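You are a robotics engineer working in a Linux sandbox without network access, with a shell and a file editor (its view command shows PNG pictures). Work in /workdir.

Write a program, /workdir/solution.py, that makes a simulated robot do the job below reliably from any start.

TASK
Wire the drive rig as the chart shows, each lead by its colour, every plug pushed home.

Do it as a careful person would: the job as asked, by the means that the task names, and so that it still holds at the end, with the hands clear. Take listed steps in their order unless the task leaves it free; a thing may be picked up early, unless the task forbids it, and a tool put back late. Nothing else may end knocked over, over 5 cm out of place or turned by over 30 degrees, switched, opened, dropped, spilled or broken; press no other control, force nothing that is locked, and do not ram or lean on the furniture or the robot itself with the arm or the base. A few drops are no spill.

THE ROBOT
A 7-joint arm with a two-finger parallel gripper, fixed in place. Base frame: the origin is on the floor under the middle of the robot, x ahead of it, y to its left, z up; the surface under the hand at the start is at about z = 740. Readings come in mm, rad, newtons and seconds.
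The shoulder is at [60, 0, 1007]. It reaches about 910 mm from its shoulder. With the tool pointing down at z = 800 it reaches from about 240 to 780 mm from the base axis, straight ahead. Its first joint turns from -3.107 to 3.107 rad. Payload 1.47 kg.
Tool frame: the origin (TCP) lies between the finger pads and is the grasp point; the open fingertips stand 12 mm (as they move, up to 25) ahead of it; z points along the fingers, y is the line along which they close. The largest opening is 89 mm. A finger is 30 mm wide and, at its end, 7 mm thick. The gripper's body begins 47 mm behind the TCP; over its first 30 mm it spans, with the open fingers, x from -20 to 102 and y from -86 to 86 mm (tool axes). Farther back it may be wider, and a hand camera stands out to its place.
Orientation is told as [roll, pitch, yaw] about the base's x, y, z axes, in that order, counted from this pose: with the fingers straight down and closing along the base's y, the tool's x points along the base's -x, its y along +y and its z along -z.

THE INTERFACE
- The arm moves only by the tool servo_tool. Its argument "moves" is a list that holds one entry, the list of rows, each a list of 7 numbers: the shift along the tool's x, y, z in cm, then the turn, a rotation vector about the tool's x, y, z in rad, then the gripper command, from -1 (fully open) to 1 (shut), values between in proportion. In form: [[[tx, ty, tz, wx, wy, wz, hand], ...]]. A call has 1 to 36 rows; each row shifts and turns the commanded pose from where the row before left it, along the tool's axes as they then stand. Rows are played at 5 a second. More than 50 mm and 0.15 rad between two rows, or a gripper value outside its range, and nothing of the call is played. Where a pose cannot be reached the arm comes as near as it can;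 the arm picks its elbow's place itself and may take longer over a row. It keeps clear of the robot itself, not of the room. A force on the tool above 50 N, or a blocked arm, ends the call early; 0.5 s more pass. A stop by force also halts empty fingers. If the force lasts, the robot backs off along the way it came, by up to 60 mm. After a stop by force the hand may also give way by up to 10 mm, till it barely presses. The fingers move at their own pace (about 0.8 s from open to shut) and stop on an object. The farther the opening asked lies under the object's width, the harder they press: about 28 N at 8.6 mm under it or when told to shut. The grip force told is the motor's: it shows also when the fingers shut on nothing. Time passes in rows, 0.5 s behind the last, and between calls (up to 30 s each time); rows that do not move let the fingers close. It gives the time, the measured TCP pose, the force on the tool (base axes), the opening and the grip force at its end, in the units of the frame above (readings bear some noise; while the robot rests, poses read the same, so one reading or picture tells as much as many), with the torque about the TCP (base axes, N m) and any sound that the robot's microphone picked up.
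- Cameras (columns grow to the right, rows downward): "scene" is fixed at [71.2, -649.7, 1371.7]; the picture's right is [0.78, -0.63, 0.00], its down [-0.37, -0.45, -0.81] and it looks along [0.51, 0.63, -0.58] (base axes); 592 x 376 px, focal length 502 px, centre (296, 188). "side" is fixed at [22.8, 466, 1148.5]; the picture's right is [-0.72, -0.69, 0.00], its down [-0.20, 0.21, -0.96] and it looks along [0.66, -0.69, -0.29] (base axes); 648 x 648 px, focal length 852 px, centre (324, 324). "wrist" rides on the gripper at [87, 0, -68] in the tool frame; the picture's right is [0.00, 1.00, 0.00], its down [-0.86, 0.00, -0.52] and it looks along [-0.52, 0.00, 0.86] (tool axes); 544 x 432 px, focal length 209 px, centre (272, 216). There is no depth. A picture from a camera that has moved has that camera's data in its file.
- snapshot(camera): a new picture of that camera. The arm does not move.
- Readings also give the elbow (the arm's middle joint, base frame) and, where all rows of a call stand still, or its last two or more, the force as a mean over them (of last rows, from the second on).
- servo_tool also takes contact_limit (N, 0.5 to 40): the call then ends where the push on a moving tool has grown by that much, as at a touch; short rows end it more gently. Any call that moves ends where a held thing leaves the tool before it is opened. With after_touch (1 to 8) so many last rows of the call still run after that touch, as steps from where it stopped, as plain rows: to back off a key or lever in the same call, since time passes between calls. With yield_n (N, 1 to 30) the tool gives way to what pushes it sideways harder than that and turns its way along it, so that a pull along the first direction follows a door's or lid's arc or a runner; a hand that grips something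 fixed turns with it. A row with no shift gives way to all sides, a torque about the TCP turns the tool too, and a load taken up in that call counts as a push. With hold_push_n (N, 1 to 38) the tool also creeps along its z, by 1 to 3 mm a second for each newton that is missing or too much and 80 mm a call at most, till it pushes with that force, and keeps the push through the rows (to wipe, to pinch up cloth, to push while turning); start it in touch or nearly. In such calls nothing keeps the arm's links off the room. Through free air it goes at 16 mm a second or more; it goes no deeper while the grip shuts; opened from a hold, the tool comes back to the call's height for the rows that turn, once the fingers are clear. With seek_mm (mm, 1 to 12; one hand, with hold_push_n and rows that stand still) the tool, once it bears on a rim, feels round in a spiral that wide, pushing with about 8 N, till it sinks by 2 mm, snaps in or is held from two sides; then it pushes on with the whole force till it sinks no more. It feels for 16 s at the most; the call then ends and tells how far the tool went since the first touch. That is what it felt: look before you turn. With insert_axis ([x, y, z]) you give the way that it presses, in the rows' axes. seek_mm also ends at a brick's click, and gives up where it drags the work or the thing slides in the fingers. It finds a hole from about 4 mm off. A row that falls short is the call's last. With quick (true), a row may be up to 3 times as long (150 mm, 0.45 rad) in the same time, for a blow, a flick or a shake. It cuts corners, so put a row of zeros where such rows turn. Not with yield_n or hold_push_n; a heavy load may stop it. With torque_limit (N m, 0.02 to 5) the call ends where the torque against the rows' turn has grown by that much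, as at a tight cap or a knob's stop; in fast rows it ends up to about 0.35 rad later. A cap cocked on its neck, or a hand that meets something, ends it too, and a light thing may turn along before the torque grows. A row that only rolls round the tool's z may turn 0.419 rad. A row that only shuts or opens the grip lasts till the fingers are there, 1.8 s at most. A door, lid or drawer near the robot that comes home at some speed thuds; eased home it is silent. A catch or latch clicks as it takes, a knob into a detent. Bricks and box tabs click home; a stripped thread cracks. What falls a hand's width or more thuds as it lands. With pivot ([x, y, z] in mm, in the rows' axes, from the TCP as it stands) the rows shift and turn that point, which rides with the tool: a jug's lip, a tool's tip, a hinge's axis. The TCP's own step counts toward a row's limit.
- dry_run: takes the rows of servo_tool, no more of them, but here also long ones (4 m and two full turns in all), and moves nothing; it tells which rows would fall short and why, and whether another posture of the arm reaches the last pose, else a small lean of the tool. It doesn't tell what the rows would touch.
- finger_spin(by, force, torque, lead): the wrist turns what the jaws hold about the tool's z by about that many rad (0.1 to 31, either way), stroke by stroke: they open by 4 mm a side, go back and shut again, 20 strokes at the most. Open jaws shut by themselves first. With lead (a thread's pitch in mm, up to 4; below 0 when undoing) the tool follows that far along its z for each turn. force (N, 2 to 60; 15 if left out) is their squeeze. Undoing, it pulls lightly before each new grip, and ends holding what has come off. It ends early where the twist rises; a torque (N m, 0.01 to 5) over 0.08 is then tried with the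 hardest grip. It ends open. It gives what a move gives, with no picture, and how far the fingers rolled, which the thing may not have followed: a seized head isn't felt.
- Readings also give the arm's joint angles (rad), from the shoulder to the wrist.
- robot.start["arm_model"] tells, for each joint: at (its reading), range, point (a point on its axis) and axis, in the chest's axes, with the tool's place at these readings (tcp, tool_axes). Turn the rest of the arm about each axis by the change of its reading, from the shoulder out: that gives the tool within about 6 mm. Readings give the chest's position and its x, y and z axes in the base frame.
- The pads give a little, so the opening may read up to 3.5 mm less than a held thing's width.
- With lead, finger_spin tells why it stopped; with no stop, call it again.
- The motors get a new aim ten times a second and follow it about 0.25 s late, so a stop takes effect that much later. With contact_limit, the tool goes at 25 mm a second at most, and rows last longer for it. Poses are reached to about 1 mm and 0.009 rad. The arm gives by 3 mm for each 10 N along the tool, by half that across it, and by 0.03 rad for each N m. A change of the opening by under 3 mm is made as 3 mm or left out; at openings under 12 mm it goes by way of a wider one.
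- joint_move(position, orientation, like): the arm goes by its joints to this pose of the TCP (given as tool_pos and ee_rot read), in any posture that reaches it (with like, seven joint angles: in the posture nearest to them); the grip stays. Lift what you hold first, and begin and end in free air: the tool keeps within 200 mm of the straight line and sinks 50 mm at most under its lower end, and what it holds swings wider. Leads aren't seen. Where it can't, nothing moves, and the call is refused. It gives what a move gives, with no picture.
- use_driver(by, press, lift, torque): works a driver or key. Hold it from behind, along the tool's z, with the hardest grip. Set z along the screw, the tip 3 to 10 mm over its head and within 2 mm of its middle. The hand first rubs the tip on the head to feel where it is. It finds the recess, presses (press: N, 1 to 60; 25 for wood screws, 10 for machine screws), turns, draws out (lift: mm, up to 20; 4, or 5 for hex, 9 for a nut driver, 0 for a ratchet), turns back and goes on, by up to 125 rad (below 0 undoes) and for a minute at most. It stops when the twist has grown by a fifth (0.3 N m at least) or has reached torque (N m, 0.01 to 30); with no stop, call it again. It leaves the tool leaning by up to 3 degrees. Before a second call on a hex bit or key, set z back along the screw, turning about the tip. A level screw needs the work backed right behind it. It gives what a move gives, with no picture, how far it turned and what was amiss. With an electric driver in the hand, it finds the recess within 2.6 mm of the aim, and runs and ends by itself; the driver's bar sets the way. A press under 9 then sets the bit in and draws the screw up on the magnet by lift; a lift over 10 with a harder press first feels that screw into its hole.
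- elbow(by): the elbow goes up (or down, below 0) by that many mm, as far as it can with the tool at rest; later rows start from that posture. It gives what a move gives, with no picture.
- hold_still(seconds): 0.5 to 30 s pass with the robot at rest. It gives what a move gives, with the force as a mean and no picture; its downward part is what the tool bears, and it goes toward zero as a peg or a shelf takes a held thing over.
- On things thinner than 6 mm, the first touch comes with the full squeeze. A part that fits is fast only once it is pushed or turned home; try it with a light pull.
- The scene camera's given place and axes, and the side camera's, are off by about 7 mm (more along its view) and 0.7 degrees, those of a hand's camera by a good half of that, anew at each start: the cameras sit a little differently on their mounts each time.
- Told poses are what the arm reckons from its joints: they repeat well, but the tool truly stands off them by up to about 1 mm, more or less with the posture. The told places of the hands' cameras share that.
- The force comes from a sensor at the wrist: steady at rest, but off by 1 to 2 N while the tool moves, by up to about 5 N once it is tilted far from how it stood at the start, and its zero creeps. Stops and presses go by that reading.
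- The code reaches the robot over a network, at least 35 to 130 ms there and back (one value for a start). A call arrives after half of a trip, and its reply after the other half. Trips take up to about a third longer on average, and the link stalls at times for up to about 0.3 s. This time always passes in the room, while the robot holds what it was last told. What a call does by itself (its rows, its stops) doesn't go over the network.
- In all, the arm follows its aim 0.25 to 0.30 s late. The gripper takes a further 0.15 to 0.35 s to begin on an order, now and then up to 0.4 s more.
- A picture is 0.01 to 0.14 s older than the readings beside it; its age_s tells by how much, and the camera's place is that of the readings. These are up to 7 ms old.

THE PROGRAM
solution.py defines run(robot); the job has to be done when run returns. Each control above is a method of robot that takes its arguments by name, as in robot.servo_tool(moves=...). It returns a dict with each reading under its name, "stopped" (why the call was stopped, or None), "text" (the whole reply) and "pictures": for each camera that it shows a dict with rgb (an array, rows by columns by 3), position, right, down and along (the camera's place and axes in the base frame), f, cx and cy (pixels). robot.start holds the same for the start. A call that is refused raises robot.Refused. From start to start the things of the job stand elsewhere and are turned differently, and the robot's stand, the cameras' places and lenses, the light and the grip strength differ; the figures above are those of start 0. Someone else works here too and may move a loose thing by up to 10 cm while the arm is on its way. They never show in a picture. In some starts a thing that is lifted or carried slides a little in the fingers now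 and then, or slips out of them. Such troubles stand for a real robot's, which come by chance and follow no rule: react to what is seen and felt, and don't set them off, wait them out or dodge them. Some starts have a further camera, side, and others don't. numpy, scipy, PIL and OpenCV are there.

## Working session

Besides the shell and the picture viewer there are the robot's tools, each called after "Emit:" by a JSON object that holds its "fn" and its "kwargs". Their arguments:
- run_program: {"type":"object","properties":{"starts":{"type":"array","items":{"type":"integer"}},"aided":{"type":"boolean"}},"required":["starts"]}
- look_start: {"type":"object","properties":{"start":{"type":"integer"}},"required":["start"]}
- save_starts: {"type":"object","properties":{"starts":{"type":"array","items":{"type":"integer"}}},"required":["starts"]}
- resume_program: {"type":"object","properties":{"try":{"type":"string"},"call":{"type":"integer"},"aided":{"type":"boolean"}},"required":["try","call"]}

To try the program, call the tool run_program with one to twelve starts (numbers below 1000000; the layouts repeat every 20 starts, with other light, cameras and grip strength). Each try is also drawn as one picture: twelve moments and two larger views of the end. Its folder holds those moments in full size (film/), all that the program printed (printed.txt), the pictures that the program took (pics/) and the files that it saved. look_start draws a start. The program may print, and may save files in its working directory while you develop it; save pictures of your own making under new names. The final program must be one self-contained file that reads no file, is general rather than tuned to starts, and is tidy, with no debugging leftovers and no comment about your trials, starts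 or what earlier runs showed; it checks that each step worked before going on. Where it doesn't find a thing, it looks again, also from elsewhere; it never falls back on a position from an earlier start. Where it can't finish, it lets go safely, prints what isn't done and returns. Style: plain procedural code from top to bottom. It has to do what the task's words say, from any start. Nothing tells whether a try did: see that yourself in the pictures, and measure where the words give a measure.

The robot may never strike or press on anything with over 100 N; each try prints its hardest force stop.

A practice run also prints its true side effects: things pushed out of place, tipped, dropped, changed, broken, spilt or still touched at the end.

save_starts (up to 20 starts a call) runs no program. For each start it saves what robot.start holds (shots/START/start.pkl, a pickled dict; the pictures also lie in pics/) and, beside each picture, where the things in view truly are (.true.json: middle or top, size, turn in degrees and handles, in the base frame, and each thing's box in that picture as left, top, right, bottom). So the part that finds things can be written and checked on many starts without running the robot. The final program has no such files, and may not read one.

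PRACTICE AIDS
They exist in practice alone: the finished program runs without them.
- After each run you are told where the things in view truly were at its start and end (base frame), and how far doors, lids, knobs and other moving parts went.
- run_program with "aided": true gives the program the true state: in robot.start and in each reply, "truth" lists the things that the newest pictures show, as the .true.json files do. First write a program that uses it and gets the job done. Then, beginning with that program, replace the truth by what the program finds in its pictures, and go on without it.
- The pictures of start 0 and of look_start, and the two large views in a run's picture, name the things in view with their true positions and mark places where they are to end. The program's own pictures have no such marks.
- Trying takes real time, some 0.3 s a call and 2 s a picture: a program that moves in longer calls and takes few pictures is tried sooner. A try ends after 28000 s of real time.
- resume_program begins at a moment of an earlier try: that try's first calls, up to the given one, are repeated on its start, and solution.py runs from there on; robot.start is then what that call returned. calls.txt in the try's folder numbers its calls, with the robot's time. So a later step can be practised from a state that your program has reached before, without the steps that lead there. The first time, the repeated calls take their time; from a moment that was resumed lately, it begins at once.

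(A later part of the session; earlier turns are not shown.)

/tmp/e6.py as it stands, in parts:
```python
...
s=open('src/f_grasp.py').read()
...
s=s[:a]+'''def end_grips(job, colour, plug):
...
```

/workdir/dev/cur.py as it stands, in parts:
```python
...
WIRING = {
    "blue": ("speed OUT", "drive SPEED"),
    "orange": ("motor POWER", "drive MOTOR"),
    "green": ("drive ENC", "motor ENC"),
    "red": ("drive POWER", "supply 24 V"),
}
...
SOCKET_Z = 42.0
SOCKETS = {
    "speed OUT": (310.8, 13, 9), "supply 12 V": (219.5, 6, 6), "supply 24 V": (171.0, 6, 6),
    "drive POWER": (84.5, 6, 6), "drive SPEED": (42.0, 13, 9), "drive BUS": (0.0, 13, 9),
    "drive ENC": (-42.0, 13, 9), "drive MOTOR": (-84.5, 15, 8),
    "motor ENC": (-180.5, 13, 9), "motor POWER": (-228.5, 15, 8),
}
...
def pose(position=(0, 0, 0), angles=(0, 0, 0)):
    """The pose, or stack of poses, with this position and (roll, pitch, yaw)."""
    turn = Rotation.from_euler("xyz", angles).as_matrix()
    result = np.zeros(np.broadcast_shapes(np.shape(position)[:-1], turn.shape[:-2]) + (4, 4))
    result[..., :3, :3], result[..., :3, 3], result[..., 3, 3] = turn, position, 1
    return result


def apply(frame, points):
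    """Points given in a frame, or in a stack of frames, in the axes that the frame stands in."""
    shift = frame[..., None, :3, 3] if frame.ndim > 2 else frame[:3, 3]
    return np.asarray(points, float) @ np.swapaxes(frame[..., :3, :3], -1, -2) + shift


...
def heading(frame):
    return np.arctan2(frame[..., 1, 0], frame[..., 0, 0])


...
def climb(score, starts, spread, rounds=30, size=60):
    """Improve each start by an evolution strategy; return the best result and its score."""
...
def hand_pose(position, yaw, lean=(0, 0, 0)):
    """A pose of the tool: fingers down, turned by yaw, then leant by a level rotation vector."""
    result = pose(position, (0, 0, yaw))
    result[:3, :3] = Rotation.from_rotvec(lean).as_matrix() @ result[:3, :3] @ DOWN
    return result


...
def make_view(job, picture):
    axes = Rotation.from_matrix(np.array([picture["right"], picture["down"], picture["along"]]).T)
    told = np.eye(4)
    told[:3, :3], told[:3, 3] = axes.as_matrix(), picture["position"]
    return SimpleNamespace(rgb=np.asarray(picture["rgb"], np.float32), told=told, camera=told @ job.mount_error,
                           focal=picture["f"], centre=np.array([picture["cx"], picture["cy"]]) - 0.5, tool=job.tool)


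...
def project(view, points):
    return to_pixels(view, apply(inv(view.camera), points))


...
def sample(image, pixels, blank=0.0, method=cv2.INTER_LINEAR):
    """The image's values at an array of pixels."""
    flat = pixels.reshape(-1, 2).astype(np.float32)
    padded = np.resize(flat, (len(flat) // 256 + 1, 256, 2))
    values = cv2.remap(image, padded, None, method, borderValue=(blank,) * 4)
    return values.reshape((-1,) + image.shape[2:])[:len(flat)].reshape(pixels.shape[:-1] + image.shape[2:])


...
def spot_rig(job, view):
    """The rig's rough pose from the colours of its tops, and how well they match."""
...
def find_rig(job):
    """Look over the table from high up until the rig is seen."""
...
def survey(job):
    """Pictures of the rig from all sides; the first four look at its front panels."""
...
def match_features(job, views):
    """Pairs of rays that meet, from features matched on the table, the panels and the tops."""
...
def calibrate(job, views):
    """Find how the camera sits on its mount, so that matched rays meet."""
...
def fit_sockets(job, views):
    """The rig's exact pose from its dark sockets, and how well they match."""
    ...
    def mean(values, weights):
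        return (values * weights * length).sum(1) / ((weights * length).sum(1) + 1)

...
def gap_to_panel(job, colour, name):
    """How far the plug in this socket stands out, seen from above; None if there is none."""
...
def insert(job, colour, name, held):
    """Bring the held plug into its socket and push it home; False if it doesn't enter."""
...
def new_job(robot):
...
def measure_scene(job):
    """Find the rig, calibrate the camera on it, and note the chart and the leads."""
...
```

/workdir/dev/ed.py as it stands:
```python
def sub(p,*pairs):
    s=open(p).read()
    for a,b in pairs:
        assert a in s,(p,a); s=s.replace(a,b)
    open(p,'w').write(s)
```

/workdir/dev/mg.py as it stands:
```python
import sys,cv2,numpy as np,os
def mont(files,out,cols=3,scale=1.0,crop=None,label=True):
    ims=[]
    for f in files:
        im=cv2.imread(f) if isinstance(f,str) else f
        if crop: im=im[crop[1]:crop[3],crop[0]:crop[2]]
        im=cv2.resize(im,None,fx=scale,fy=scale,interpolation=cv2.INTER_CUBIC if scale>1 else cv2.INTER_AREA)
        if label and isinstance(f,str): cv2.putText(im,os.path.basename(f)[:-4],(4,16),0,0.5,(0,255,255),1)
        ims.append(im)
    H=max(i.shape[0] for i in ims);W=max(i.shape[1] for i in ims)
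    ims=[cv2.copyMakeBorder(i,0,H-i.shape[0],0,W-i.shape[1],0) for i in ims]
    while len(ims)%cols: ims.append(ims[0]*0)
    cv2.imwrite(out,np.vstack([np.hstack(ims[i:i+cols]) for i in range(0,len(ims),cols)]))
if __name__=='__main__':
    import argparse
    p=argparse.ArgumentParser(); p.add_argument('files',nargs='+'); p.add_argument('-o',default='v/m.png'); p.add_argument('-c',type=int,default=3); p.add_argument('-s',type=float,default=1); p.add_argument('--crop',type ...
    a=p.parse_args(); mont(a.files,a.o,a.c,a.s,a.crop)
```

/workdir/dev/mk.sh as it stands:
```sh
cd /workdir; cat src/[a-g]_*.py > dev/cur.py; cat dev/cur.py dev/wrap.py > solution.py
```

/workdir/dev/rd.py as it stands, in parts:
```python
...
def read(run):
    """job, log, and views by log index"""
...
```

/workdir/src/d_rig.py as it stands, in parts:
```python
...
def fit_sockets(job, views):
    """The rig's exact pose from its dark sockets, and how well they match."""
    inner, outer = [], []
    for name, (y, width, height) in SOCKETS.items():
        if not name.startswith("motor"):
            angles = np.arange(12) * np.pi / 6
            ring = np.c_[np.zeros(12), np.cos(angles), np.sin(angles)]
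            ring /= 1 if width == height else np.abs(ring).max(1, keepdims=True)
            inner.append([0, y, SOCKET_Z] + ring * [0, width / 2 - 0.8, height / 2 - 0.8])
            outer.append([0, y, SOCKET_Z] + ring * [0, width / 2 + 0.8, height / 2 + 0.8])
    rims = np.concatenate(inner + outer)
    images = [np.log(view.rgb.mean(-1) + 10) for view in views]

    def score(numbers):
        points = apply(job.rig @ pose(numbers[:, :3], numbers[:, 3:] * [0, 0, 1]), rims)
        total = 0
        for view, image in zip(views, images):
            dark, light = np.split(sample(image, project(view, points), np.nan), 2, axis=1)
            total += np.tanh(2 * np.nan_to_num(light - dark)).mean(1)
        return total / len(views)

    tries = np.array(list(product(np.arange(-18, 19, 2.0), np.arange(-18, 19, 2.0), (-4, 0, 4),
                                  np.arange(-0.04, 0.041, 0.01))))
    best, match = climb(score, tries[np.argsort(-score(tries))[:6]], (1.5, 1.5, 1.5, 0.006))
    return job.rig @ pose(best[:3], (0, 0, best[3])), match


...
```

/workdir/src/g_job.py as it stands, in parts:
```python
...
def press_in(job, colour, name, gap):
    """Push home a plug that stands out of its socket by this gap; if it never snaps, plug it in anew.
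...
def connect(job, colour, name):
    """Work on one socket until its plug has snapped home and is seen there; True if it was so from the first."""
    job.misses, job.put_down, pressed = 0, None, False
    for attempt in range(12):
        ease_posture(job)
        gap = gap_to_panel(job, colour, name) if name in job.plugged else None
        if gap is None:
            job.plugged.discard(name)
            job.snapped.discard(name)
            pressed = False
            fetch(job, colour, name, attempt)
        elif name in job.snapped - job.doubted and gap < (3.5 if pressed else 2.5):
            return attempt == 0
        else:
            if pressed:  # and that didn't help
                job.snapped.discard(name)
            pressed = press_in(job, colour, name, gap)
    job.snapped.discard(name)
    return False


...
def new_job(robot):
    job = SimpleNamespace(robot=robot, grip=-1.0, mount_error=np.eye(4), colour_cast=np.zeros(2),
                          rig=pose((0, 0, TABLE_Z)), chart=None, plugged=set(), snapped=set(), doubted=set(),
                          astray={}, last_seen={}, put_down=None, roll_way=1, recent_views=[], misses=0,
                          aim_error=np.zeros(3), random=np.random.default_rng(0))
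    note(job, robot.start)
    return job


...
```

View /workdir/v/m.png

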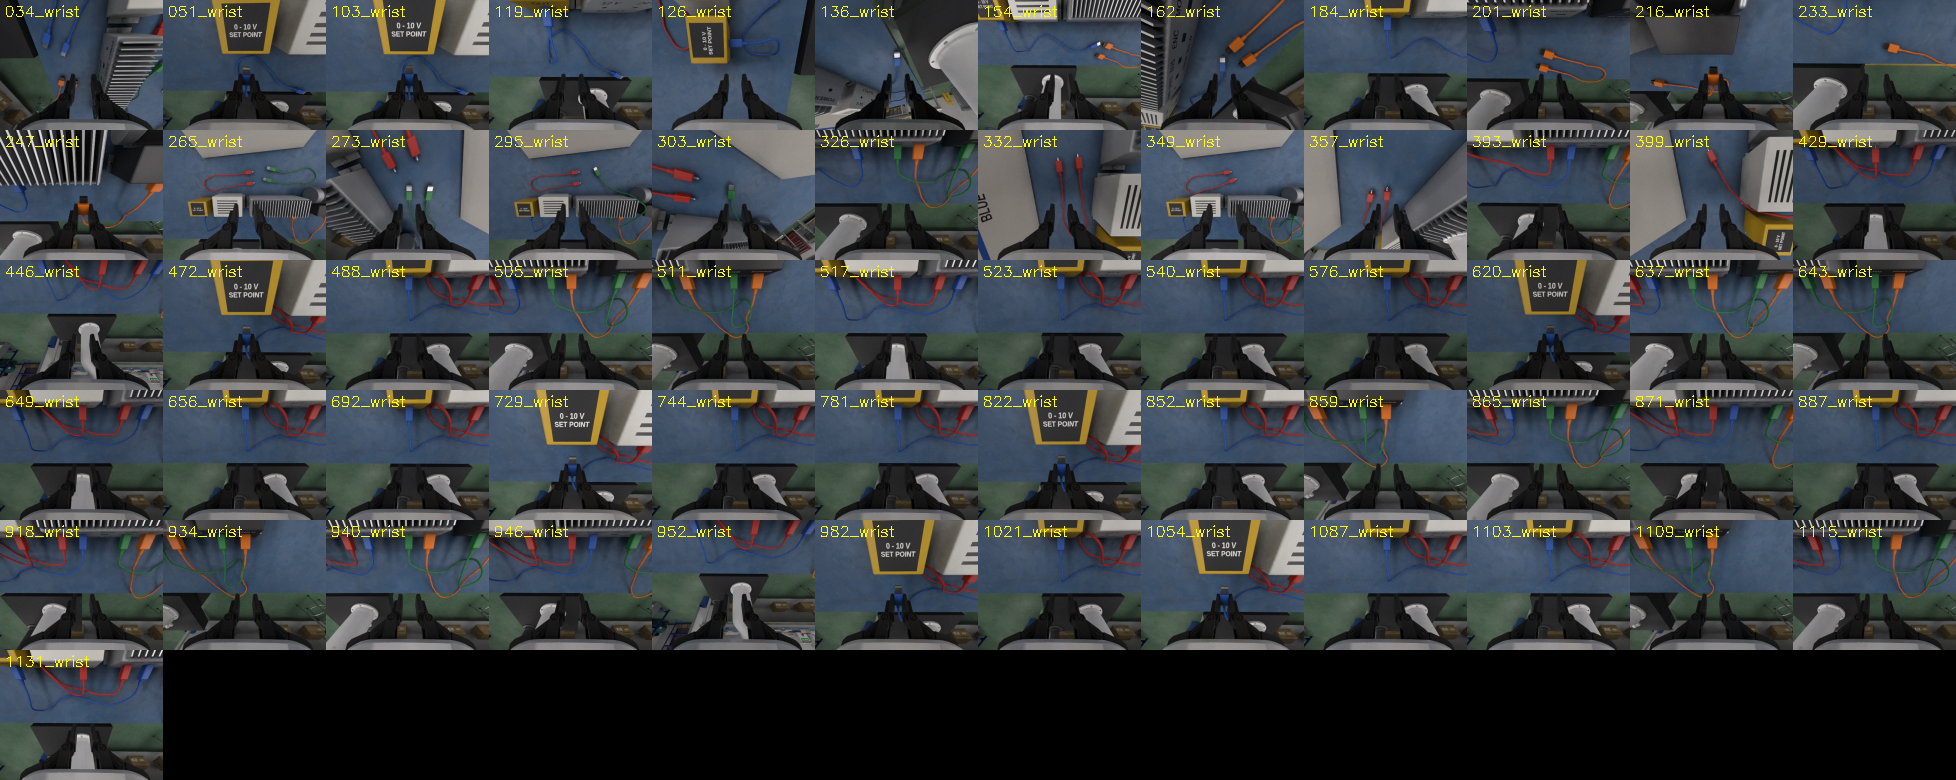

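```bash
cd /workdir && cat > dev/gp.py <<'EOF'
# gaps of all gap pictures of a run, recomputed
import sys,glob,json
sys.path.insert(0,'dev')
import cur; from cur import *
def load(job,f):
    p=json.load(open(f)); p['rgb']=cv2.imread(f[:-4]+'png')[...,::-1]; return make_view(job,p)
def setup(run):
    fs=sorted(glob.glob(f'runs/{run}/pics/*_wrist.json'),key=lambda f:int(f.split('/')[-1].split('_')[0]))[1:]
    it=iter(fs); cur.look_from=lambda job,goal: load(job,next(it))
    job=new_job(SimpleNamespace(start=dict(tool_pos=[0,0,0],ee_rot=[0,0,0])))
    measure_scene(job); return job,fs
col={n:c for c,ns in WIRING.items() for n in ns}
def gap_pics(job,fs):
    mount=pose((87,0,-68))
    for f in fs:
        p=json.load(open(f)); loc=apply(inv(job.rig),p['position'])
        for n in col:
            want=(hand_pose((-110,SOCKETS[n][0],130),np.pi)@mount)[:3,3]
            if norm(loc-want)<6: yield n,f
if __name__=='__main__':
  for run in sys.argv[1:]:
    job,fs=setup(run); out={}
    for n,f in gap_pics(job,fs):
        cur.look_from=lambda job,goal: load(job,f)
        g=gap_to_panel(job,col[n],n); out.setdefault(n,[]).append(None if g is None else round(float(g),1))
    print(run,job.rig[:3,3].round(1),round(float(heading(job.rig)),4),job.colour_cast.round(2))
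    for n,v in out.items(): print('   ',n,v)
EOF
python3 dev/gp.py 040_start191; python3 dev/mg.py runs/040_start191/pics/{488,523,540,692}_wrist.png --crop 200 0 360 130 -s 3 -c 4
```

```text
040_start191 [ 358.6 -178.1  742.2] -0.0085 [0.01 0.01]
    speed OUT [8.9, 3.9, 3.3, 3.7, 3.1, 4.3, 3.7, 3.2, 3.5, 3.4, 3.7, 3.4, 3.4, 3.5, 3.6, 4.1, 3.1, 3.8, 3.8, 3.5, 3.8, 3.1, 3.9, 3.7, 3.9, 3.8, 3.9, 3.2, 3.8, 4.1, 3.5, 3.5, 3.3, 3.7, 3.6, 3.8, 3.6, 3.8, 3.8, 3.5, 3.9, 3.4]
    drive SPEED [2.3, 1.5, 1.1, 1.8, 1.9, 1.9]
    motor POWER [-0.9, -2.1, -1.8, -1.5, -1.7, -1.1, -0.6, -1.4, -1.4, -1.5, -1.2, -1.4]
    drive MOTOR [0.5, 0.5, 0.9, 0.6, 0.7, 0.9]
    drive ENC [0.9, 0.0, 1.3, 0.8, -0.2, 0.4, 0.1, 0.2, 0.1, 1.1, 0.1, 0.3]
    motor ENC [-1.0, -1.0, -0.5, -1.0, -0.6, -0.3]
    drive POWER [5.2, 2.3, 2.0, 1.9, 2.3, 2.4, 1.5, 1.4, 1.7, 1.1, 1.6, 2.0, 2.4]
    supply 24 V [6.2, 2.0, 1.8, 1.9, 1.8, 2.1, 2.7, 1.7]
```

View /workdir/v/m.png

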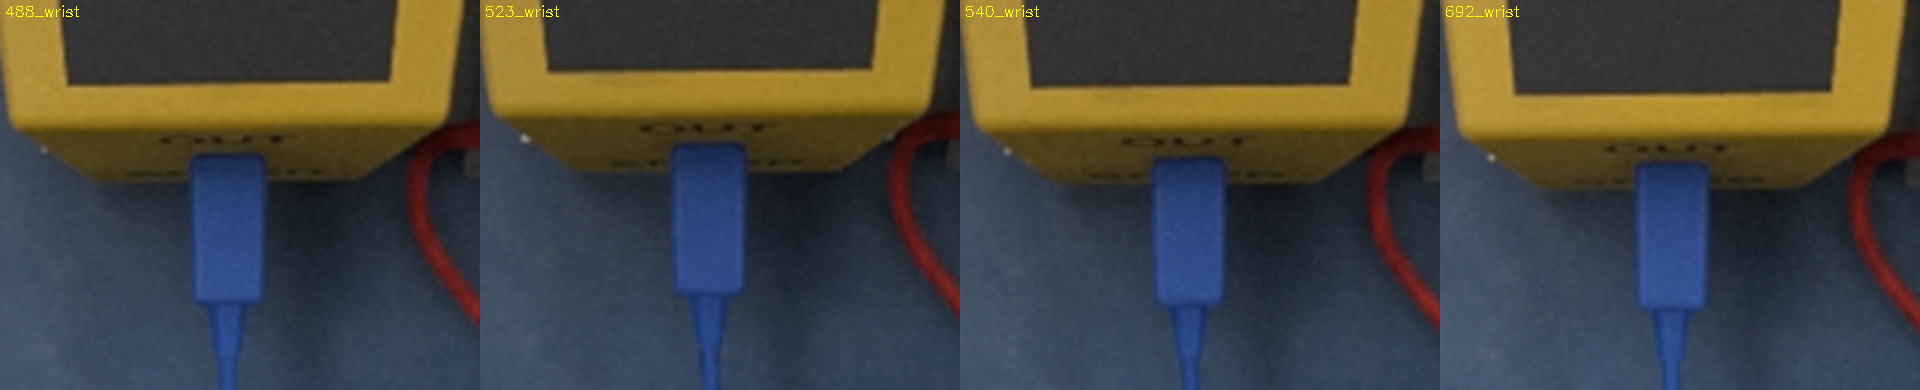

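```bash
cd /workdir && nproc && cat > dev/gs.py <<'EOF'
import sys; sys.path.insert(0,'dev')
from gp import *
from multiprocessing import Pool
def one(run):
    cv2.setNumThreads(1)
    n=[0]; mf=cur.match_features
    def m2(job,views):
        r=mf(job,views); n[0]=len(r); return r
    cur.match_features=m2
    job,fs=setup(run); cur.match_features=mf; out={}
    last={n_:f for n_,f in gap_pics(job,fs)}
    for n_,f in last.items():
        cur.look_from=lambda job,goal: load(job,f)
        g=gap_to_panel(job,col[n_],n_); out[n_]=np.nan if g is None else g
    p=job.rig[:3,3]; e=[(p[0]-10+25)%50-25,(p[1]+25+25)%50-25,p[2]-740]
    return f"{run} n{n[0]:5d} err {np.round(e,1)} yaw {heading(job.rig)*1000:5.1f} gaps {np.round([out.get(k,np.nan) for k in SOCKETS if k in col],1)}"
if __name__=='__main__':
    runs=sorted(r.split('/')[-1] for p in sys.argv[1:] for r in glob.glob(f'runs/{p}_start*'))
    with Pool(4) as P:
        for l in P.imap(one,runs): print(l)
EOF
OMP_NUM_THREADS=1 python3 dev/gs.py 039 040
```

```text
2
039_start164 n  463 err [-0.7 -0.4  1.1] yaw  -1.7 gaps [ 1.2  0.1  0.1  0.7 -0.7  0.2 -1.7 -1.6]
039_start165 n  296 err [-1.2 -0.4 -0.5] yaw   0.1 gaps [ 0.9 -0.2 -0.8  0.2  0.3  0.4 -0.4 -0.8]
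039_start166 n  391 err [-1.4 -0.1  0.4] yaw  -1.7 gaps [ 0.8  0.5  0.9  0.9 -0.9  1.1 -1.9 -0.4]
039_start167 n  358 err [0.6 0.4 0.9] yaw   0.9 gaps [ 0.9  1.9  0.6  1.   0.2  1.1  0.4 -0.2]
039_start168 n  327 err [-1.5 -0.8  0.4] yaw  -2.7 gaps [ 1.6  0.4  0.6  0.2  2.2  0.7 -0.6 -0.2]
039_start169 n  318 err [ 0.1 -0.7  0. ] yaw  -1.4 gaps [ 2.2  1.8  0.6  1.4 -0.2  1.5  0.6 -0.5]
039_start170 n  229 err [-1.1 -0.1  0.5] yaw  -0.4 gaps [2.1 0.3 0.2 0.9 1.2 0.8 0.5 0. ]
039_start171 n  177 err [-0.5  0.2  0.5] yaw   1.1 gaps [-0.  -0.2 -0.1  0.5  1.5  0.5  0.  -0.7]
039_start172 n  328 err [0.4 0.6 0.5] yaw  -1.0 gaps [ 1.   1.4  1.3  1.5 -0.5  0.9 -0.3 -0.7]
039_start173 n  267 err [-0.9 -0.8  0.7] yaw  -0.6 gaps [ 0.4  0.9  0.2  0.7  1.  -0.3  0.2  0.4]
039_start174 n  415 err [ 0.6 -0.8  0.2] yaw   0.1 gaps [ 0.4 -0.4 -0.4  0.7  0.3  0.3  0.7 -0.5]
039_start175 n  396 err [ 0.1 -1.  -0.4] yaw  -1.5 gaps [ 0.8  1.   2.4  1.9  1.   1.9 -0.2  0. ]
040_start176 n  207 err [ 0.9  0.  -0.5] yaw   0.8 gaps [1.1 1.2 0.3 0.1 0.3 1.2 0.8 0.2]
040_start177 n  262 err [-1.  0. -0.] yaw  -0.7 gaps [ 1.6 -0.5  0.7  1.  -0.3  0.8 -0.1 -0.1]
040_start178 n  332 err [-1.1 -0.6  0.3] yaw  -0.6 gaps [ 1.3 -0.   0.2  2.2 -0.5  0.3  0.1  0.3]
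040_start179 n  223 err [ 0.6 -0.5  0.1] yaw  -1.1 gaps [-0.   1.1  1.5  0.9  0.2  0.9 -1.   0.3]
040_start180 n  284 err [-1.   0.1  0.2] yaw  -1.2 gaps [ 0.1  1.2  0.7  0.9 -0.5  0.7 -1.5  0.7]
040_start181 n  211 err [-0.2 -1.5  0.2] yaw  -1.3 gaps [ 0.7  1.  -0.3  0.6 -0.6  0.3 -0.3 -0.6]
040_start182 n  394 err [ 0.3 -0.8  0.4] yaw  -0.6 gaps [ 0.5  1.6  1.   1.8  2.2 -0.7 -0.2 -0.2]
040_start183 n  201 err [-1.5  0.   0.3] yaw   2.2 gaps [-0.6 -0.5 -0.1  1.5  0.1  0.4  0.4 -0.1]
040_start191 n  284 err [-1.4 -3.1  2.2] yaw  -8.5 gaps [ 3.4  1.7  2.4  1.9  0.3  0.9 -0.3 -1.4]
040_start195 n  460 err [ 0.3  0.4 -0.2] yaw  -1.1 gaps [ 0.8  1.2  0.8  0.5 -0.3  0.2 -0.3 -0.5]
040_start198 n  409 err [ 0.4 -0.4  0.9] yaw  -1.0 gaps [ 1.2  0.2  0.3  0.4  0.3  0.5  0.  -0.4]
040_start202 n  241 err [ 0.6  7.9 -1.7] yaw  -3.6 gaps [nan nan nan nan nan nan nan nan]
```

```bash
cd /workdir && cat > dev/g2.py <<'EOF'
import sys; sys.path.insert(0,'dev')
from gp import *
for run in sys.argv[1:]:
    fs=sorted(glob.glob(f'runs/{run}/pics/*_wrist.json'),key=lambda f:int(f.split('/')[-1].split('_')[0]))[1:]
    it=iter(fs); cur.look_from=lambda job,goal: load(job,next(it))
    job=new_job(SimpleNamespace(start=dict(tool_pos=[0,0,0],ee_rot=[0,0,0])))
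    for k in range(2):
        ok=find_rig(job); print(run,'rough',ok,job.rig[:3,3].round(1),heading(job.rig).round(4))
        if not ok: break
        views=survey(job); calibrate(job,views); print('mount',job.mount_error[:3,3].round(2),Rotation.from_matrix(job.mount_error[:3,:3]).as_rotvec().round(4))
        job.rig,m=fit_sockets(job,views[:4]); print('fit',job.rig[:3,3].round(1),heading(job.rig).round(4),m)
        r,m2=fit_sockets(job,views[:4]); print('refit',r[:3,3].round(1),heading(r).round(4),m2)
        if m>0.25: break
    print([f.split('/')[-1][:3] for f in fs[:22]])
EOF
python3 dev/g2.py 040_start191 040_start202 040_start182 039_start171; cd runs/040_start202/pics;  python3 ../../../dev/mg.py $(ls | grep 'wrist.png' | sed 's/_wrist.png//' | sort -n | head -24 | awk '{printf "%03d_wrist.png ", $1}') -c 6 -s 0.5 -o /workdir/v/m.png
```

```text
040_start191 rough True [ 363.1 -170.1  740. ] -0.0
mount [-2.09 -0.26 -2.13] [ 0.0073 -0.0084 -0.0003]
fit [ 358.6 -178.1  742.2] -0.0085 0.3648055
refit [ 358.6 -178.1  742.2] -0.0085 0.36512846
['004', '007', '009', '013', '017', '020', '022', '025', '027', '031', '034', '036', '040', '051', '068', '083', '103', '114', '116', '119', '121', '123']
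040_start202 rough True [364.1 -49.3 740. ] -0.0065
mount [  2.94   0.49 -10.83] [-0.0047  0.003  -0.0049]
fit [360.6 -67.1 738.3] -0.0036 0.18657833
refit [360.6 -67.1 738.3] -0.0035 0.18664959
040_start202 rough True [360.5 -27.1 740. ] -0.0002
mount [  2.94   0.63 -11.11] [-0.0052  0.0035 -0.0034]
fit [359.6 -25.7 740.2] -0.0014 0.41850558
refit [359.6 -25.7 740.2] -0.0013 0.41870487
['004', '007', '009', '013', '017', '020', '022', '025', '027', '031', '034', '036', '040', '044', '047', '049', '052', '054', '058', '061', '063', '068']
040_start182 rough True [355.8 -23.4 740. ] 0.0026
mount [-0.6   2.38  1.43] [-0.0046 -0.0044  0.0029]
fit [360.3 -25.8 740.4] -0.0006 0.50100064
refit [360.3 -25.8 740.4] -0.0006 0.50096273
['004', '007', '009', '013', '017', '020', '022', '025', '027', '031', '034', '036', '041', '050', '059', '061', '064', '068', '078', '093', '095', '097']
039_start171 rough True [ 362.1 -178.3  740. ] 0.0008
mount [ 2.72 -2.86  4.86] [ 0.0037  0.0039 -0.0004]
fit [ 359.5 -174.8  740.5] 0.0011 0.38178924
refit [ 359.5 -174.8  740.5] 0.0011 0.38171622
['004', '007', '009', '013', '017', '020', '022', '025', '027', '031', '034', '036', '041', '052', '068', '070', '073', '075', '078', '080', '083', '085']
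```

View /workdir/v/m.png

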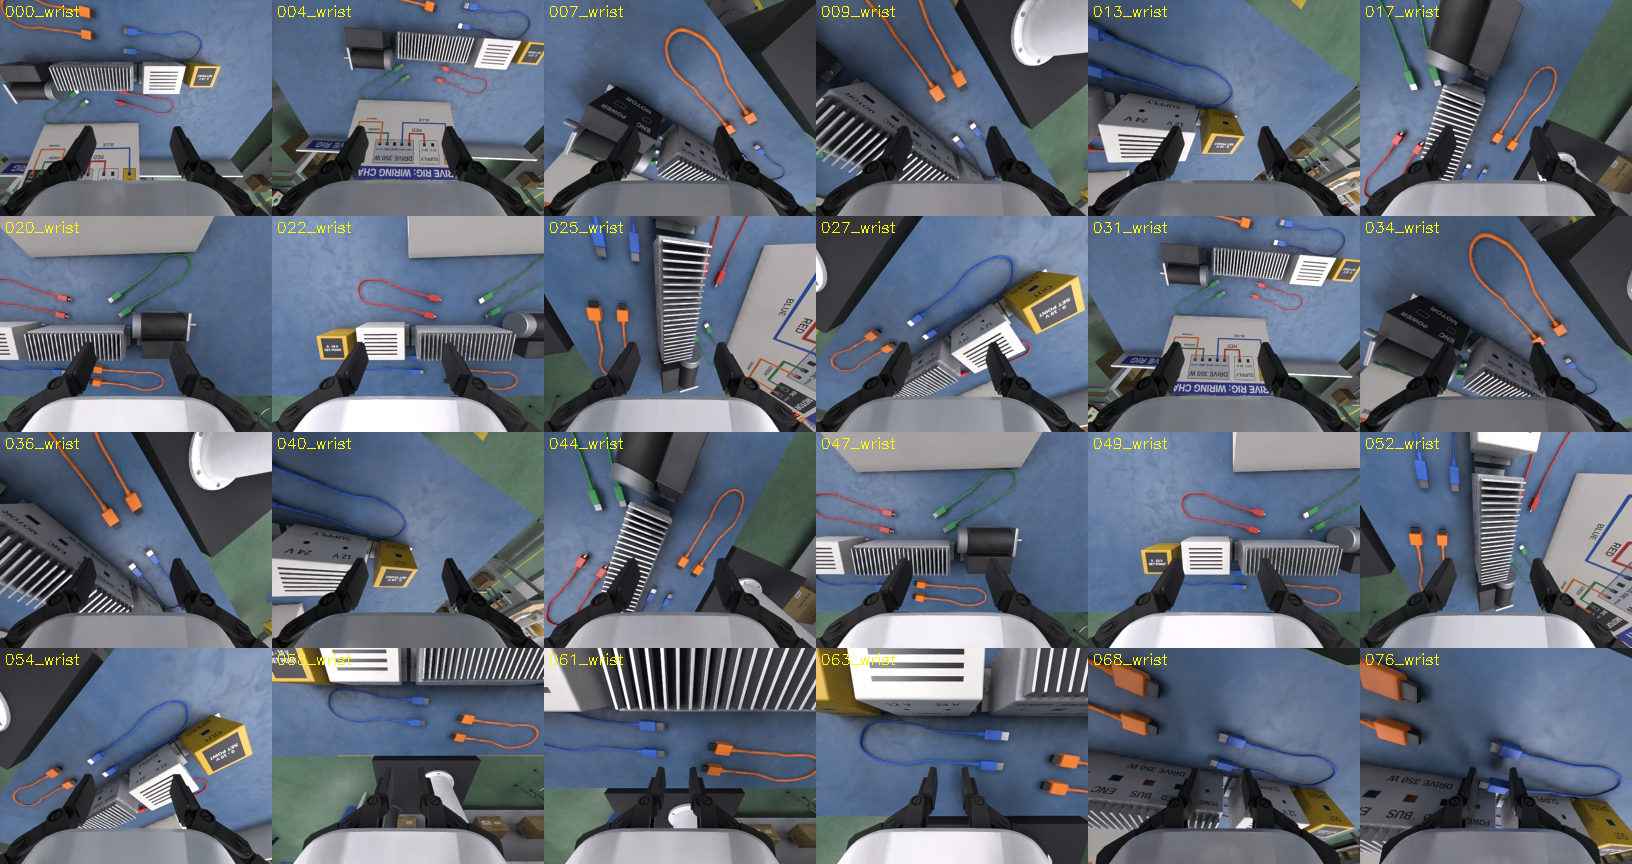

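```bash
cd /workdir && cat > dev/g3.py <<'EOF'
import sys; sys.path.insert(0,'dev')
from gp import *
def survey_of(run):
    fs=sorted(glob.glob(f'runs/{run}/pics/*_wrist.json'),key=lambda f:int(f.split('/')[-1].split('_')[0]))[1:]
    it=iter(fs); cur.look_from=lambda job,goal: load(job,next(it))
    job=new_job(SimpleNamespace(start=dict(tool_pos=[0,0,0],ee_rot=[0,0,0])))
    find_rig(job); return job,survey(job)
def err(rig):
    p=rig[:3,3]; return np.round([(p[0]-10+25)%50-25,(p[1]+50)%50-25,p[2]-740,heading(rig)*1000],1)
if __name__=='__main__':
  for run in sys.argv[1:]:
    job,views=survey_of(run)
    pairs=match_features(job,views)
    one, other = pairs[:, 0].astype(int), pairs[:, 1].astype(int)
    told = np.array([view.told for view in views])
    def misses(error):
        cameras = told @ pose(error[:3], error[3:])
        first = np.einsum("nij,nj->ni", cameras[one, :3, :3], pairs[:, 2:5])
        second = np.einsum("nij,nj->ni", cameras[other, :3, :3], pairs[:, 5:8])
        base = cameras[other, :3, 3] - cameras[one, :3, 3]
        scale = np.hypot(norm(np.cross(base, first), axis=1), norm(np.cross(base, second), axis=1))
        return np.r_[(np.cross(first, second) * base).sum(1) / scale * views[0].focal, error[:3] / 20, error[3:] / 0.05]
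    e=np.zeros(6)
    for tol in (2,0.4):
        r=least_squares(misses,e,loss='cauchy',f_scale=tol,x_scale=[1]*3+[0.005]*3); e=r.x
    m=misses(e)[:-6]; print(run,e.round(4),'cost',r.cost,'med',np.median(abs(m)))
    print(np.sqrt(np.diag(inv(r.jac.T@r.jac))).round(4)*0.4)
    for a,b in sorted(set(zip(one,other))):
        k=(one==a)&(other==b); print(f'({a},{b}) n{k.sum()} in{(abs(m[k])<0.8).sum()} m{np.median(m[k]):.2f}',end='; ')
    print()
    rnd=np.random.default_rng(1)
    for k in range(6):
        r2=least_squares(misses,e+rnd.normal(0,[4]*3+[0.01]*3),loss='cauchy',f_scale=0.4,x_scale=[1]*3+[0.005]*3); print('   ',r2.x.round(4),round(r2.cost,2))
EOF
python3 dev/g3.py 040_start191 039_start171
```

```text
040_start191 [-2.0879e+00 -2.5960e-01 -2.1335e+00  7.3000e-03 -8.4000e-03 -3.0000e-04] cost 21.48208137212091 med 0.20936645783305463
[0.36388 0.444   0.4754  0.0018  0.00136 0.00088]
(0,1) n14 in12 m0.23; (0,4) n1 in0 m1.05; (0,7) n2 in2 m0.55; (1,2) n2 in0 m-2.17; (1,3) n7 in6 m-0.18; (1,4) n4 in3 m-0.16; (1,5) n1 in1 m-0.37; (1,6) n2 in1 m-0.36; (1,7) n7 in6 m0.01; (2,3) n138 in126 m0.01; (2,5) n24 in22 m-0.10; (3,4) n4 in2 m0.34; (3,5) n18 in17 m0.12; (3,6) n6 in4 m-0.03; (4,5) n6 in5 m0.51; (4,6) n4 in2 m5.68; (4,7) n4 in2 m0.21; (5,6) n18 in16 m0.35; (6,7) n22 in10 m-0.24; 
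    [-2.0879e+00 -2.5960e-01 -2.1336e+00  7.3000e-03 -8.4000e-03 -3.0000e-04] 21.48
    [-2.0880e+00 -2.5960e-01 -2.1334e+00  7.3000e-03 -8.4000e-03 -3.0000e-04] 21.48
    [-2.0880e+00 -2.5960e-01 -2.1334e+00  7.3000e-03 -8.4000e-03 -3.0000e-04] 21.48
    [-2.0880e+00 -2.5960e-01 -2.1334e+00  7.3000e-03 -8.4000e-03 -3.0000e-04] 21.48
    [-2.0880e+00 -2.5960e-01 -2.1334e+00  7.3000e-03 -8.4000e-03 -3.0000e-04] 21.48
    [-2.0879e+00 -2.5970e-01 -2.1335e+00  7.3000e-03 -8.4000e-03 -3.0000e-04] 21.48
039_start171 [ 2.7244e+00 -2.8596e+00  4.8565e+00  3.7000e-03  3.9000e-03 -4.0000e-04] cost 13.010148906770894 med 0.21245840718302522
[0.44596 0.60652 0.52792 0.00216 0.00152 0.00108]
(0,1) n6 in5 m0.24; (0,3) n1 in1 m-0.72; (0,4) n1 in0 m12.87; (0,7) n3 in2 m0.09; (1,2) n6 in4 m-0.02; (1,3) n5 in5 m0.19; (1,4) n4 in4 m-0.11; (1,5) n1 in0 m-1.17; (1,6) n3 in2 m0.00; (1,7) n6 in5 m-0.07; (2,3) n77 in70 m-0.01; (2,4) n3 in1 m-13.87; (2,5) n15 in15 m-0.01; (3,5) n16 in16 m0.03; (4,5) n3 in2 m-0.61; (4,6) n1 in0 m2.32; (5,6) n8 in6 m-0.40; (5,7) n1 in1 m-0.56; (6,7) n17 in13 m-0.27; 
    [ 2.7244e+00 -2.8596e+00  4.8565e+00  3.7000e-03  3.9000e-03 -4.0000e-04] 13.01
    [ 2.7243e+00 -2.8596e+00  4.8566e+00  3.7000e-03  3.9000e-03 -4.0000e-04] 13.01
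    [ 2.7244e+00 -2.8596e+00  4.8565e+00  3.7000e-03  3.9000e-03 -4.0000e-04] 13.01
    [ 2.7244e+00 -2.8597e+00  4.8565e+00  3.7000e-03  3.9000e-03 -4.0000e-04] 13.01
    [ 2.7244e+00 -2.8596e+00  4.8565e+00  3.7000e-03  3.9000e-03 -4.0000e-04] 13.01
    [ 2.7244e+00 -2.8597e+00  4.8565e+00  3.7000e-03  3.9000e-03 -4.0000e-04] 13.01
```

```bash
cd /workdir && cat > dev/g4.py <<'EOF'
import sys,pickle; sys.path.insert(0,'dev')
from g3 import *
from multiprocessing import Pool
def one(run):
    cv2.setNumThreads(1)
    job,views=survey_of(run); calibrate(job,views)
    for v in views: v.rgb=v.rgb.astype(np.uint8)
    return run,job.rig,views
if __name__=='__main__':
    runs=sorted(r.split('/')[-1] for r in glob.glob('runs/0*_start1??')+glob.glob('runs/0*_start2??') if len(glob.glob(r+'/pics/*_wrist.json'))>20 and glob.glob(r+'/pics/007_wrist.json'))
    seen={}
    for r in runs: seen.setdefault(r.split('start')[1],r)
    with Pool(2) as P: out=P.map(one,list(seen.values()))
    pickle.dump(out,open('dev/surveys.pkl','wb')); print(len(out))
EOF
OMP_NUM_THREADS=1 python3 dev/g4.py; cat > dev/g5.py <<'EOF'
import sys,pickle; sys.path.insert(0,'dev')
from g3 import *
S=pickle.load(open('dev/surveys.pkl','rb'))
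def rims_of():
    inner, outer = [], []
    for name, (y, width, height) in SOCKETS.items():
        if not name.startswith("motor"):
            angles = np.arange(12) * np.pi / 6
            ring = np.c_[np.zeros(12), np.cos(angles), np.sin(angles)]
            ring /= 1 if width == height else np.abs(ring).max(1, keepdims=True)
            inner.append([0, y, SOCKET_Z] + ring * [0, width / 2 - 0.8, height / 2 - 0.8])
            outer.append([0, y, SOCKET_Z] + ring * [0, width / 2 + 0.8, height / 2 + 0.8])
    return np.concatenate(inner + outer)
rims=rims_of()
def per(views,rig):
    out=[]
    for v in views:
        d,l=np.split(sample(np.log(v.rgb.mean(-1)+10).astype(np.float32),project(v,apply(rig,rims)),np.nan),2)
        out.append(np.tanh(2*np.nan_to_num(l-d)).reshape(-1,12).mean(1))
    return np.array(out)
if __name__=='__main__':
  np.set_printoptions(linewidth=150,suppress=True)
  for run,rig,views in S:
    if run[-3:] in ('191',):
        for v in views: v.rgb=v.rgb.astype(np.float32)
        job=SimpleNamespace(rig=rig); r,m=fit_sockets(job,views[:4]); print(run,err(r),m); print(per(views,r).round(1))
        t=pose((360,-175,740))
        f=lambda X: np.array([per(views[:4],t@pose(x[:3],(0,0,x[3]))).mean() for x in X])
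        b,m=climb(f,[[0,0,0,0]],(0.5,0.5,0.5,0.002),15,30); print(b,m); print(per(views,t@pose(b[:3],(0,0,b[3]))).round(1))
EOF
python3 dev/g5.py
```

```text
72
040_start191 [-1.4 -3.1  2.2 -8.5] 0.3648055
[[-0.1 -0.1 -0.2  0.   0.6  0.7  0.8  0.8]
 [ 0.1  0.2  0.3  0.7  0.7  0.6  0.4  0.4]
 [ 0.7  0.9  0.9  0.   0.   0.   0.   0. ]
 [ 0.7  0.9  0.8  0.6  0.3  0.  -0.1  0.1]
 [ 0.   0.   0.   0.1  0.2  0.1  0.1  0.1]
 [ 0.  -0.2 -0.1 -0.  -0.   0.1  0.2 -0.2]
 [ 0.   0.2  0.2  0.2 -0.1 -0.1 -0.  -0.1]
 [ 0.  -0.  -0.   0.6  0.1 -0.1 -0.   0. ]]
[-1.41025463 -3.05407967  2.13243626 -0.00870051] 0.36494052
[[-0.1 -0.  -0.2  0.   0.6  0.7  0.8  0.8]
 [ 0.1  0.2  0.3  0.7  0.7  0.6  0.4  0.4]
 [ 0.7  0.9  0.9  0.   0.   0.   0.   0. ]
 [ 0.7  0.9  0.8  0.6  0.3  0.  -0.1  0.1]
 [ 0.   0.   0.   0.1  0.2  0.1  0.1  0.1]
 [ 0.  -0.2 -0.1 -0.  -0.   0.1  0.2 -0.2]
 [ 0.   0.1  0.2  0.2 -0.1 -0.1 -0.  -0.1]
 [ 0.  -0.  -0.   0.6  0.1 -0.1 -0.   0. ]]
```

```bash
cd /workdir && python3 - <<'EOF'
import sys; sys.path.insert(0,'dev')
from ed import sub
sub('src/d_rig.py',('''    tries = np.array(list(product(np.arange(-18, 19, 2.0), np.arange(-18, 19, 2.0), (-4, 0, 4),
                                  np.arange(-0.04, 0.041, 0.01))))
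''','''    sideways = np.arange(-50, 51, 2.0)  # past the neighbouring socket, so that a fit that is one off can't win
    tries = np.array(list(product(np.arange(-22, 23, 2.0), sideways, (-4, 0, 4), np.arange(-0.04, 0.041, 0.01))))
'''))
EOF
sh dev/mk.sh; cp dev/final_v4.py solution.py; cat > dev/g6.py <<'EOF'
import sys,pickle,time; sys.path.insert(0,'dev')
from g3 import *
import final_v4 as old
from multiprocessing import Pool
S=pickle.load(open('dev/surveys.pkl','rb'))
def one(i):
    cv2.setNumThreads(1)
    run,rig,views=S[i]
    for v in views: v.rgb=v.rgb.astype(np.float32)
    job=SimpleNamespace(rig=rig); r0,m0=old.fit_sockets(job,views[:4]); t=time.process_time(); r,m=fit_sockets(job,views[:4]); t=time.process_time()-t
    return run,(rig[:3,3]-r[:3,3]).round(0),err(r0),m0,err(r),m,t,norm(r[:3,3]-r0[:3,3])
if __name__=='__main__':
    with Pool(2) as P: R=P.map(one,range(len(S)))
    np.set_printoptions(suppress=True,linewidth=150)
    print('rough err max',np.abs([r[1] for r in R]).max(0),'std',np.std([r[1] for r in R],0)); print('match',np.percentile([r[5] for r in R],[0,5,50,100]).round(2),'time',np.mean([r[6] for r in R]))
    print('std',np.std([r[4] for r in R],0).round(2))
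    for r in R:
        if r[7]>0.3 or abs(r[4][:3]).max()>1.8 or abs(r[4][3])>3.5 or abs(r[1]).max()>14: print(*[np.round(x,2) if not isinstance(x,str) else x for x in r])
EOF
OMP_NUM_THREADS=1 python3 dev/g6.py
```

```text
rough err max [ 8. 25.  2.] std [3.28424503 6.52013441 0.57584479]
match [0.36 0.37 0.49 0.58] time 3.125253561111112
std [0.69 0.76 0.55 1.53]
025_start103 [ -2. -25.  -1.] [-1.   6.9  3.   4.5] 0.23 [0.4 0.1 0.6 0. ] 0.49 3.53 43.36
026_start113 [-1. -2.  2.] [ 0.5  0.6 -2.   2.7] 0.44 [ 0.5  0.6 -2.   2.7] 0.44 3.22 0.0
039_start170 [  4. -21.  -1.] [-1.1 -0.1  0.5 -0.4] 0.43 [-1.1 -0.1  0.5 -0.4] 0.43 2.59 0.02
040_start191 [ 5.  8. -2.] [-1.4 -3.1  2.2 -8.5] 0.36 [-1.4 -3.1  2.2 -8.5] 0.36 2.73 0.0
040_start202 [  4. -24.   0.] [ 0.6  7.9 -1.7 -3.6] 0.19 [-0.2 -0.6 -0.3 -0.1] 0.41 2.37 41.53
```

```bash
cd /workdir && python3 - <<'EOF'
import sys; sys.path.insert(0,'dev')
from ed import sub
sub('src/g_job.py',
('job.misses, job.put_down, pressed = 0, None, False','job.misses, job.put_down, presses = 0, None, 0'),
('            pressed = False\n','            presses = 0\n'),
('''and gap < (3.5 if pressed else 2.5):
            return attempt == 0
''','''and gap < job.allowed_gap[name] + min(presses, 2):
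            if presses > 1:  # it has just snapped in anew, so this gap is the camera's error
                job.allowed_gap[name] = max(job.allowed_gap[name], gap + 1.2)
            return attempt == 0
'''),
('            if pressed:  # and','            if presses:  # and'),
('pressed = press_in(job, colour, name, gap)','presses += press_in(job, colour, name, gap)'),
('aim_error=np.zeros(3), random=np.random.default_rng(0))','aim_error=np.zeros(3), allowed_gap=dict.fromkeys(SOCKETS, 2.5),\n                          random=np.random.default_rng(0))'),
)
EOF
sh dev/mk.sh; cp dev/final_v4.py solution.py
python3 - <<'EOF'
import pickle,glob,numpy as np
for f in sorted(glob.glob('/workdir/runs/0*/log.pkl')):
    try: L,j=pickle.load(open(f,'rb'))
    except Exception as e: continue
    for i,(n,a,r) in enumerate(L):
        if n[0]!='#' and isinstance(r,dict) and r.get('stopped') and '50 N' in r['stopped']:
            nxt=next((l[0] for l in L[i:] if l[0][0]=='#'),None)
            print(f.split('/')[-2],i,{k:v for k,v in a.items() if k!='moves'},len(a.get('moves',[[]])[0]),np.round(r['tool_pos']),r['contact_force'],r.get('heard'),nxt,r['stopped'][:70])
EOF
```

```text
011_start7 97 {'contact_limit': 4} 9 [ 314. -168.  780.] [2.0, 3.8, -0.8] None #lay_down stopped in row 8: the force on the tool passed its limit at 50 N (the 
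011_start8 369 {'hold_push_n': 5, 'insert_axis': [0.0019999986666669333, -0.003999981333365866, 0.9999900000273333]} 14 [ 462. -149.  778.] [-1.3, 0.8, 3.1] None #slide_clear stopped in row 6: the force on the tool passed its limit at 50 N (the 
011_start9 349 {'hold_push_n': 5, 'insert_axis': [-0.0, -0.0, 1.0]} 9 [523. -22. 779.] [0.1, -0.4, -0.7] None #slide_clear stopped in row 6: the force on the tool passed its limit at 50 N (the 
013_start13 520 {} 2 [482.  19. 768.] [0.6, 0.0, 0.1] None #pick_up stopped in row 2: the force on the tool passed its limit at 50 N (the 
014_start18 58 {'yield_n': 1.5, 'contact_limit': 32} 2 [444.  85. 801.] [-2.1, -0.5, -0.2] snap #push_home stopped in row 2: the force on the tool passed its limit at 50 N (the 
022_start49 119 {'yield_n': 1.5, 'contact_limit': 16.99918437934456} 2 [344.  17. 802.] [-1.9, -2.4, 0.6] snap #push_home stopped in row 2: the force on the tool passed its limit at 50 N (the 
```

```bash
cd /workdir && cat > dev/g7.py <<'EOF'
import sys,pickle; sys.path.insert(0,'dev')
from g3 import *
from multiprocessing import Pool
runs=[s[0] for s in pickle.load(open('dev/surveys.pkl','rb'))]
def one(run):
    cv2.setNumThreads(1)
    fs=sorted(glob.glob(f'runs/{run}/pics/*_wrist.json'),key=lambda f:int(f.split('/')[-1].split('_')[0]))[1:]
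    job=new_job(SimpleNamespace(start=dict(tool_pos=[0,0,0],ee_rot=[0,0,0])))
    r,m=spot_rig(job,load(job,fs[0])); return round(float(m),2),run,job.colour_cast.round(2).tolist()
if __name__=='__main__':
    with Pool(2) as P: R=sorted(P.map(one,runs))
    print(R[:8],R[36],R[-1]); print(np.min([r[2] for r in R],0),np.max([r[2] for r in R],0))
EOF
OMP_NUM_THREADS=1 python3 dev/g7.py; sh dev/mk.sh && cp dev/cur.py solution.py && cp solution.py dev/final_v5.py; grep -cE '_LOG|pickle|STATE' solution.py; awk 'length>120' solution.py | wc -l; python3 -c "import ast;ast.parse(open('solution.py').read())"; diff dev/final_v4.py solution.py
```

```text
[(0.81, '025_start108', [-0.02, 0.1]), (0.84, '033_start141', [0.0, 0.03]), (0.84, '039_start170', [0.03, -0.04]), (0.85, '036_start161', [0.04, -0.01]), (0.85, '040_start181', [0.05, -0.01]), (0.85, '040_start202', [0.01, 0.04]), (0.86, '036_start162', [0.02, 0.01]), (0.86, '040_start182', [0.02, -0.0])] (0.93, '026_start130', [-0.03, 0.03]) (0.98, '039_start174', [0.05, -0.01])
[-0.16 -0.06] [0.1  0.11]
0
0
463,464c463,464
<     tries = np.array(list(product(np.arange(-18, 19, 2.0), np.arange(-18, 19, 2.0), (-4, 0, 4),
<                                   np.arange(-0.04, 0.041, 0.01))))
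---
>     sideways = np.arange(-50, 51, 2.0)  # past the neighbouring socket, so that a fit that is one off can't win
>     tries = np.array(list(product(np.arange(-22, 23, 2.0), sideways, (-4, 0, 4), np.arange(-0.04, 0.041, 0.01))))
1134c1134
<     job.misses, job.put_down, pressed = 0, None, False
---
>     job.misses, job.put_down, presses = 0, None, 0
1141c1141
<             pressed = False
---
>             presses = 0
1143c1143,1145
<         elif name in job.snapped - job.doubted and gap < (3.5 if pressed else 2.5):
---
>         elif name in job.snapped - job.doubted and gap < job.allowed_gap[name] + min(presses, 2):
>             if presses > 1:  # it has just snapped in anew, so this gap is the camera's error
>                 job.allowed_gap[name] = max(job.allowed_gap[name], gap + 1.2)
1146c1148
<             if pressed:  # and that didn't help
---
>             if presses:  # and that didn't help
1148c1150
<             pressed = press_in(job, colour, name, gap)
---
>             presses += press_in(job, colour, name, gap)
1193c1195,1196
<                           aim_error=np.zeros(3), random=np.random.default_rng(0))
---
>                           aim_error=np.zeros(3), allowed_gap=dict.fromkeys(SOCKETS, 2.5),
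>                           random=np.random.default_rng(0))
```

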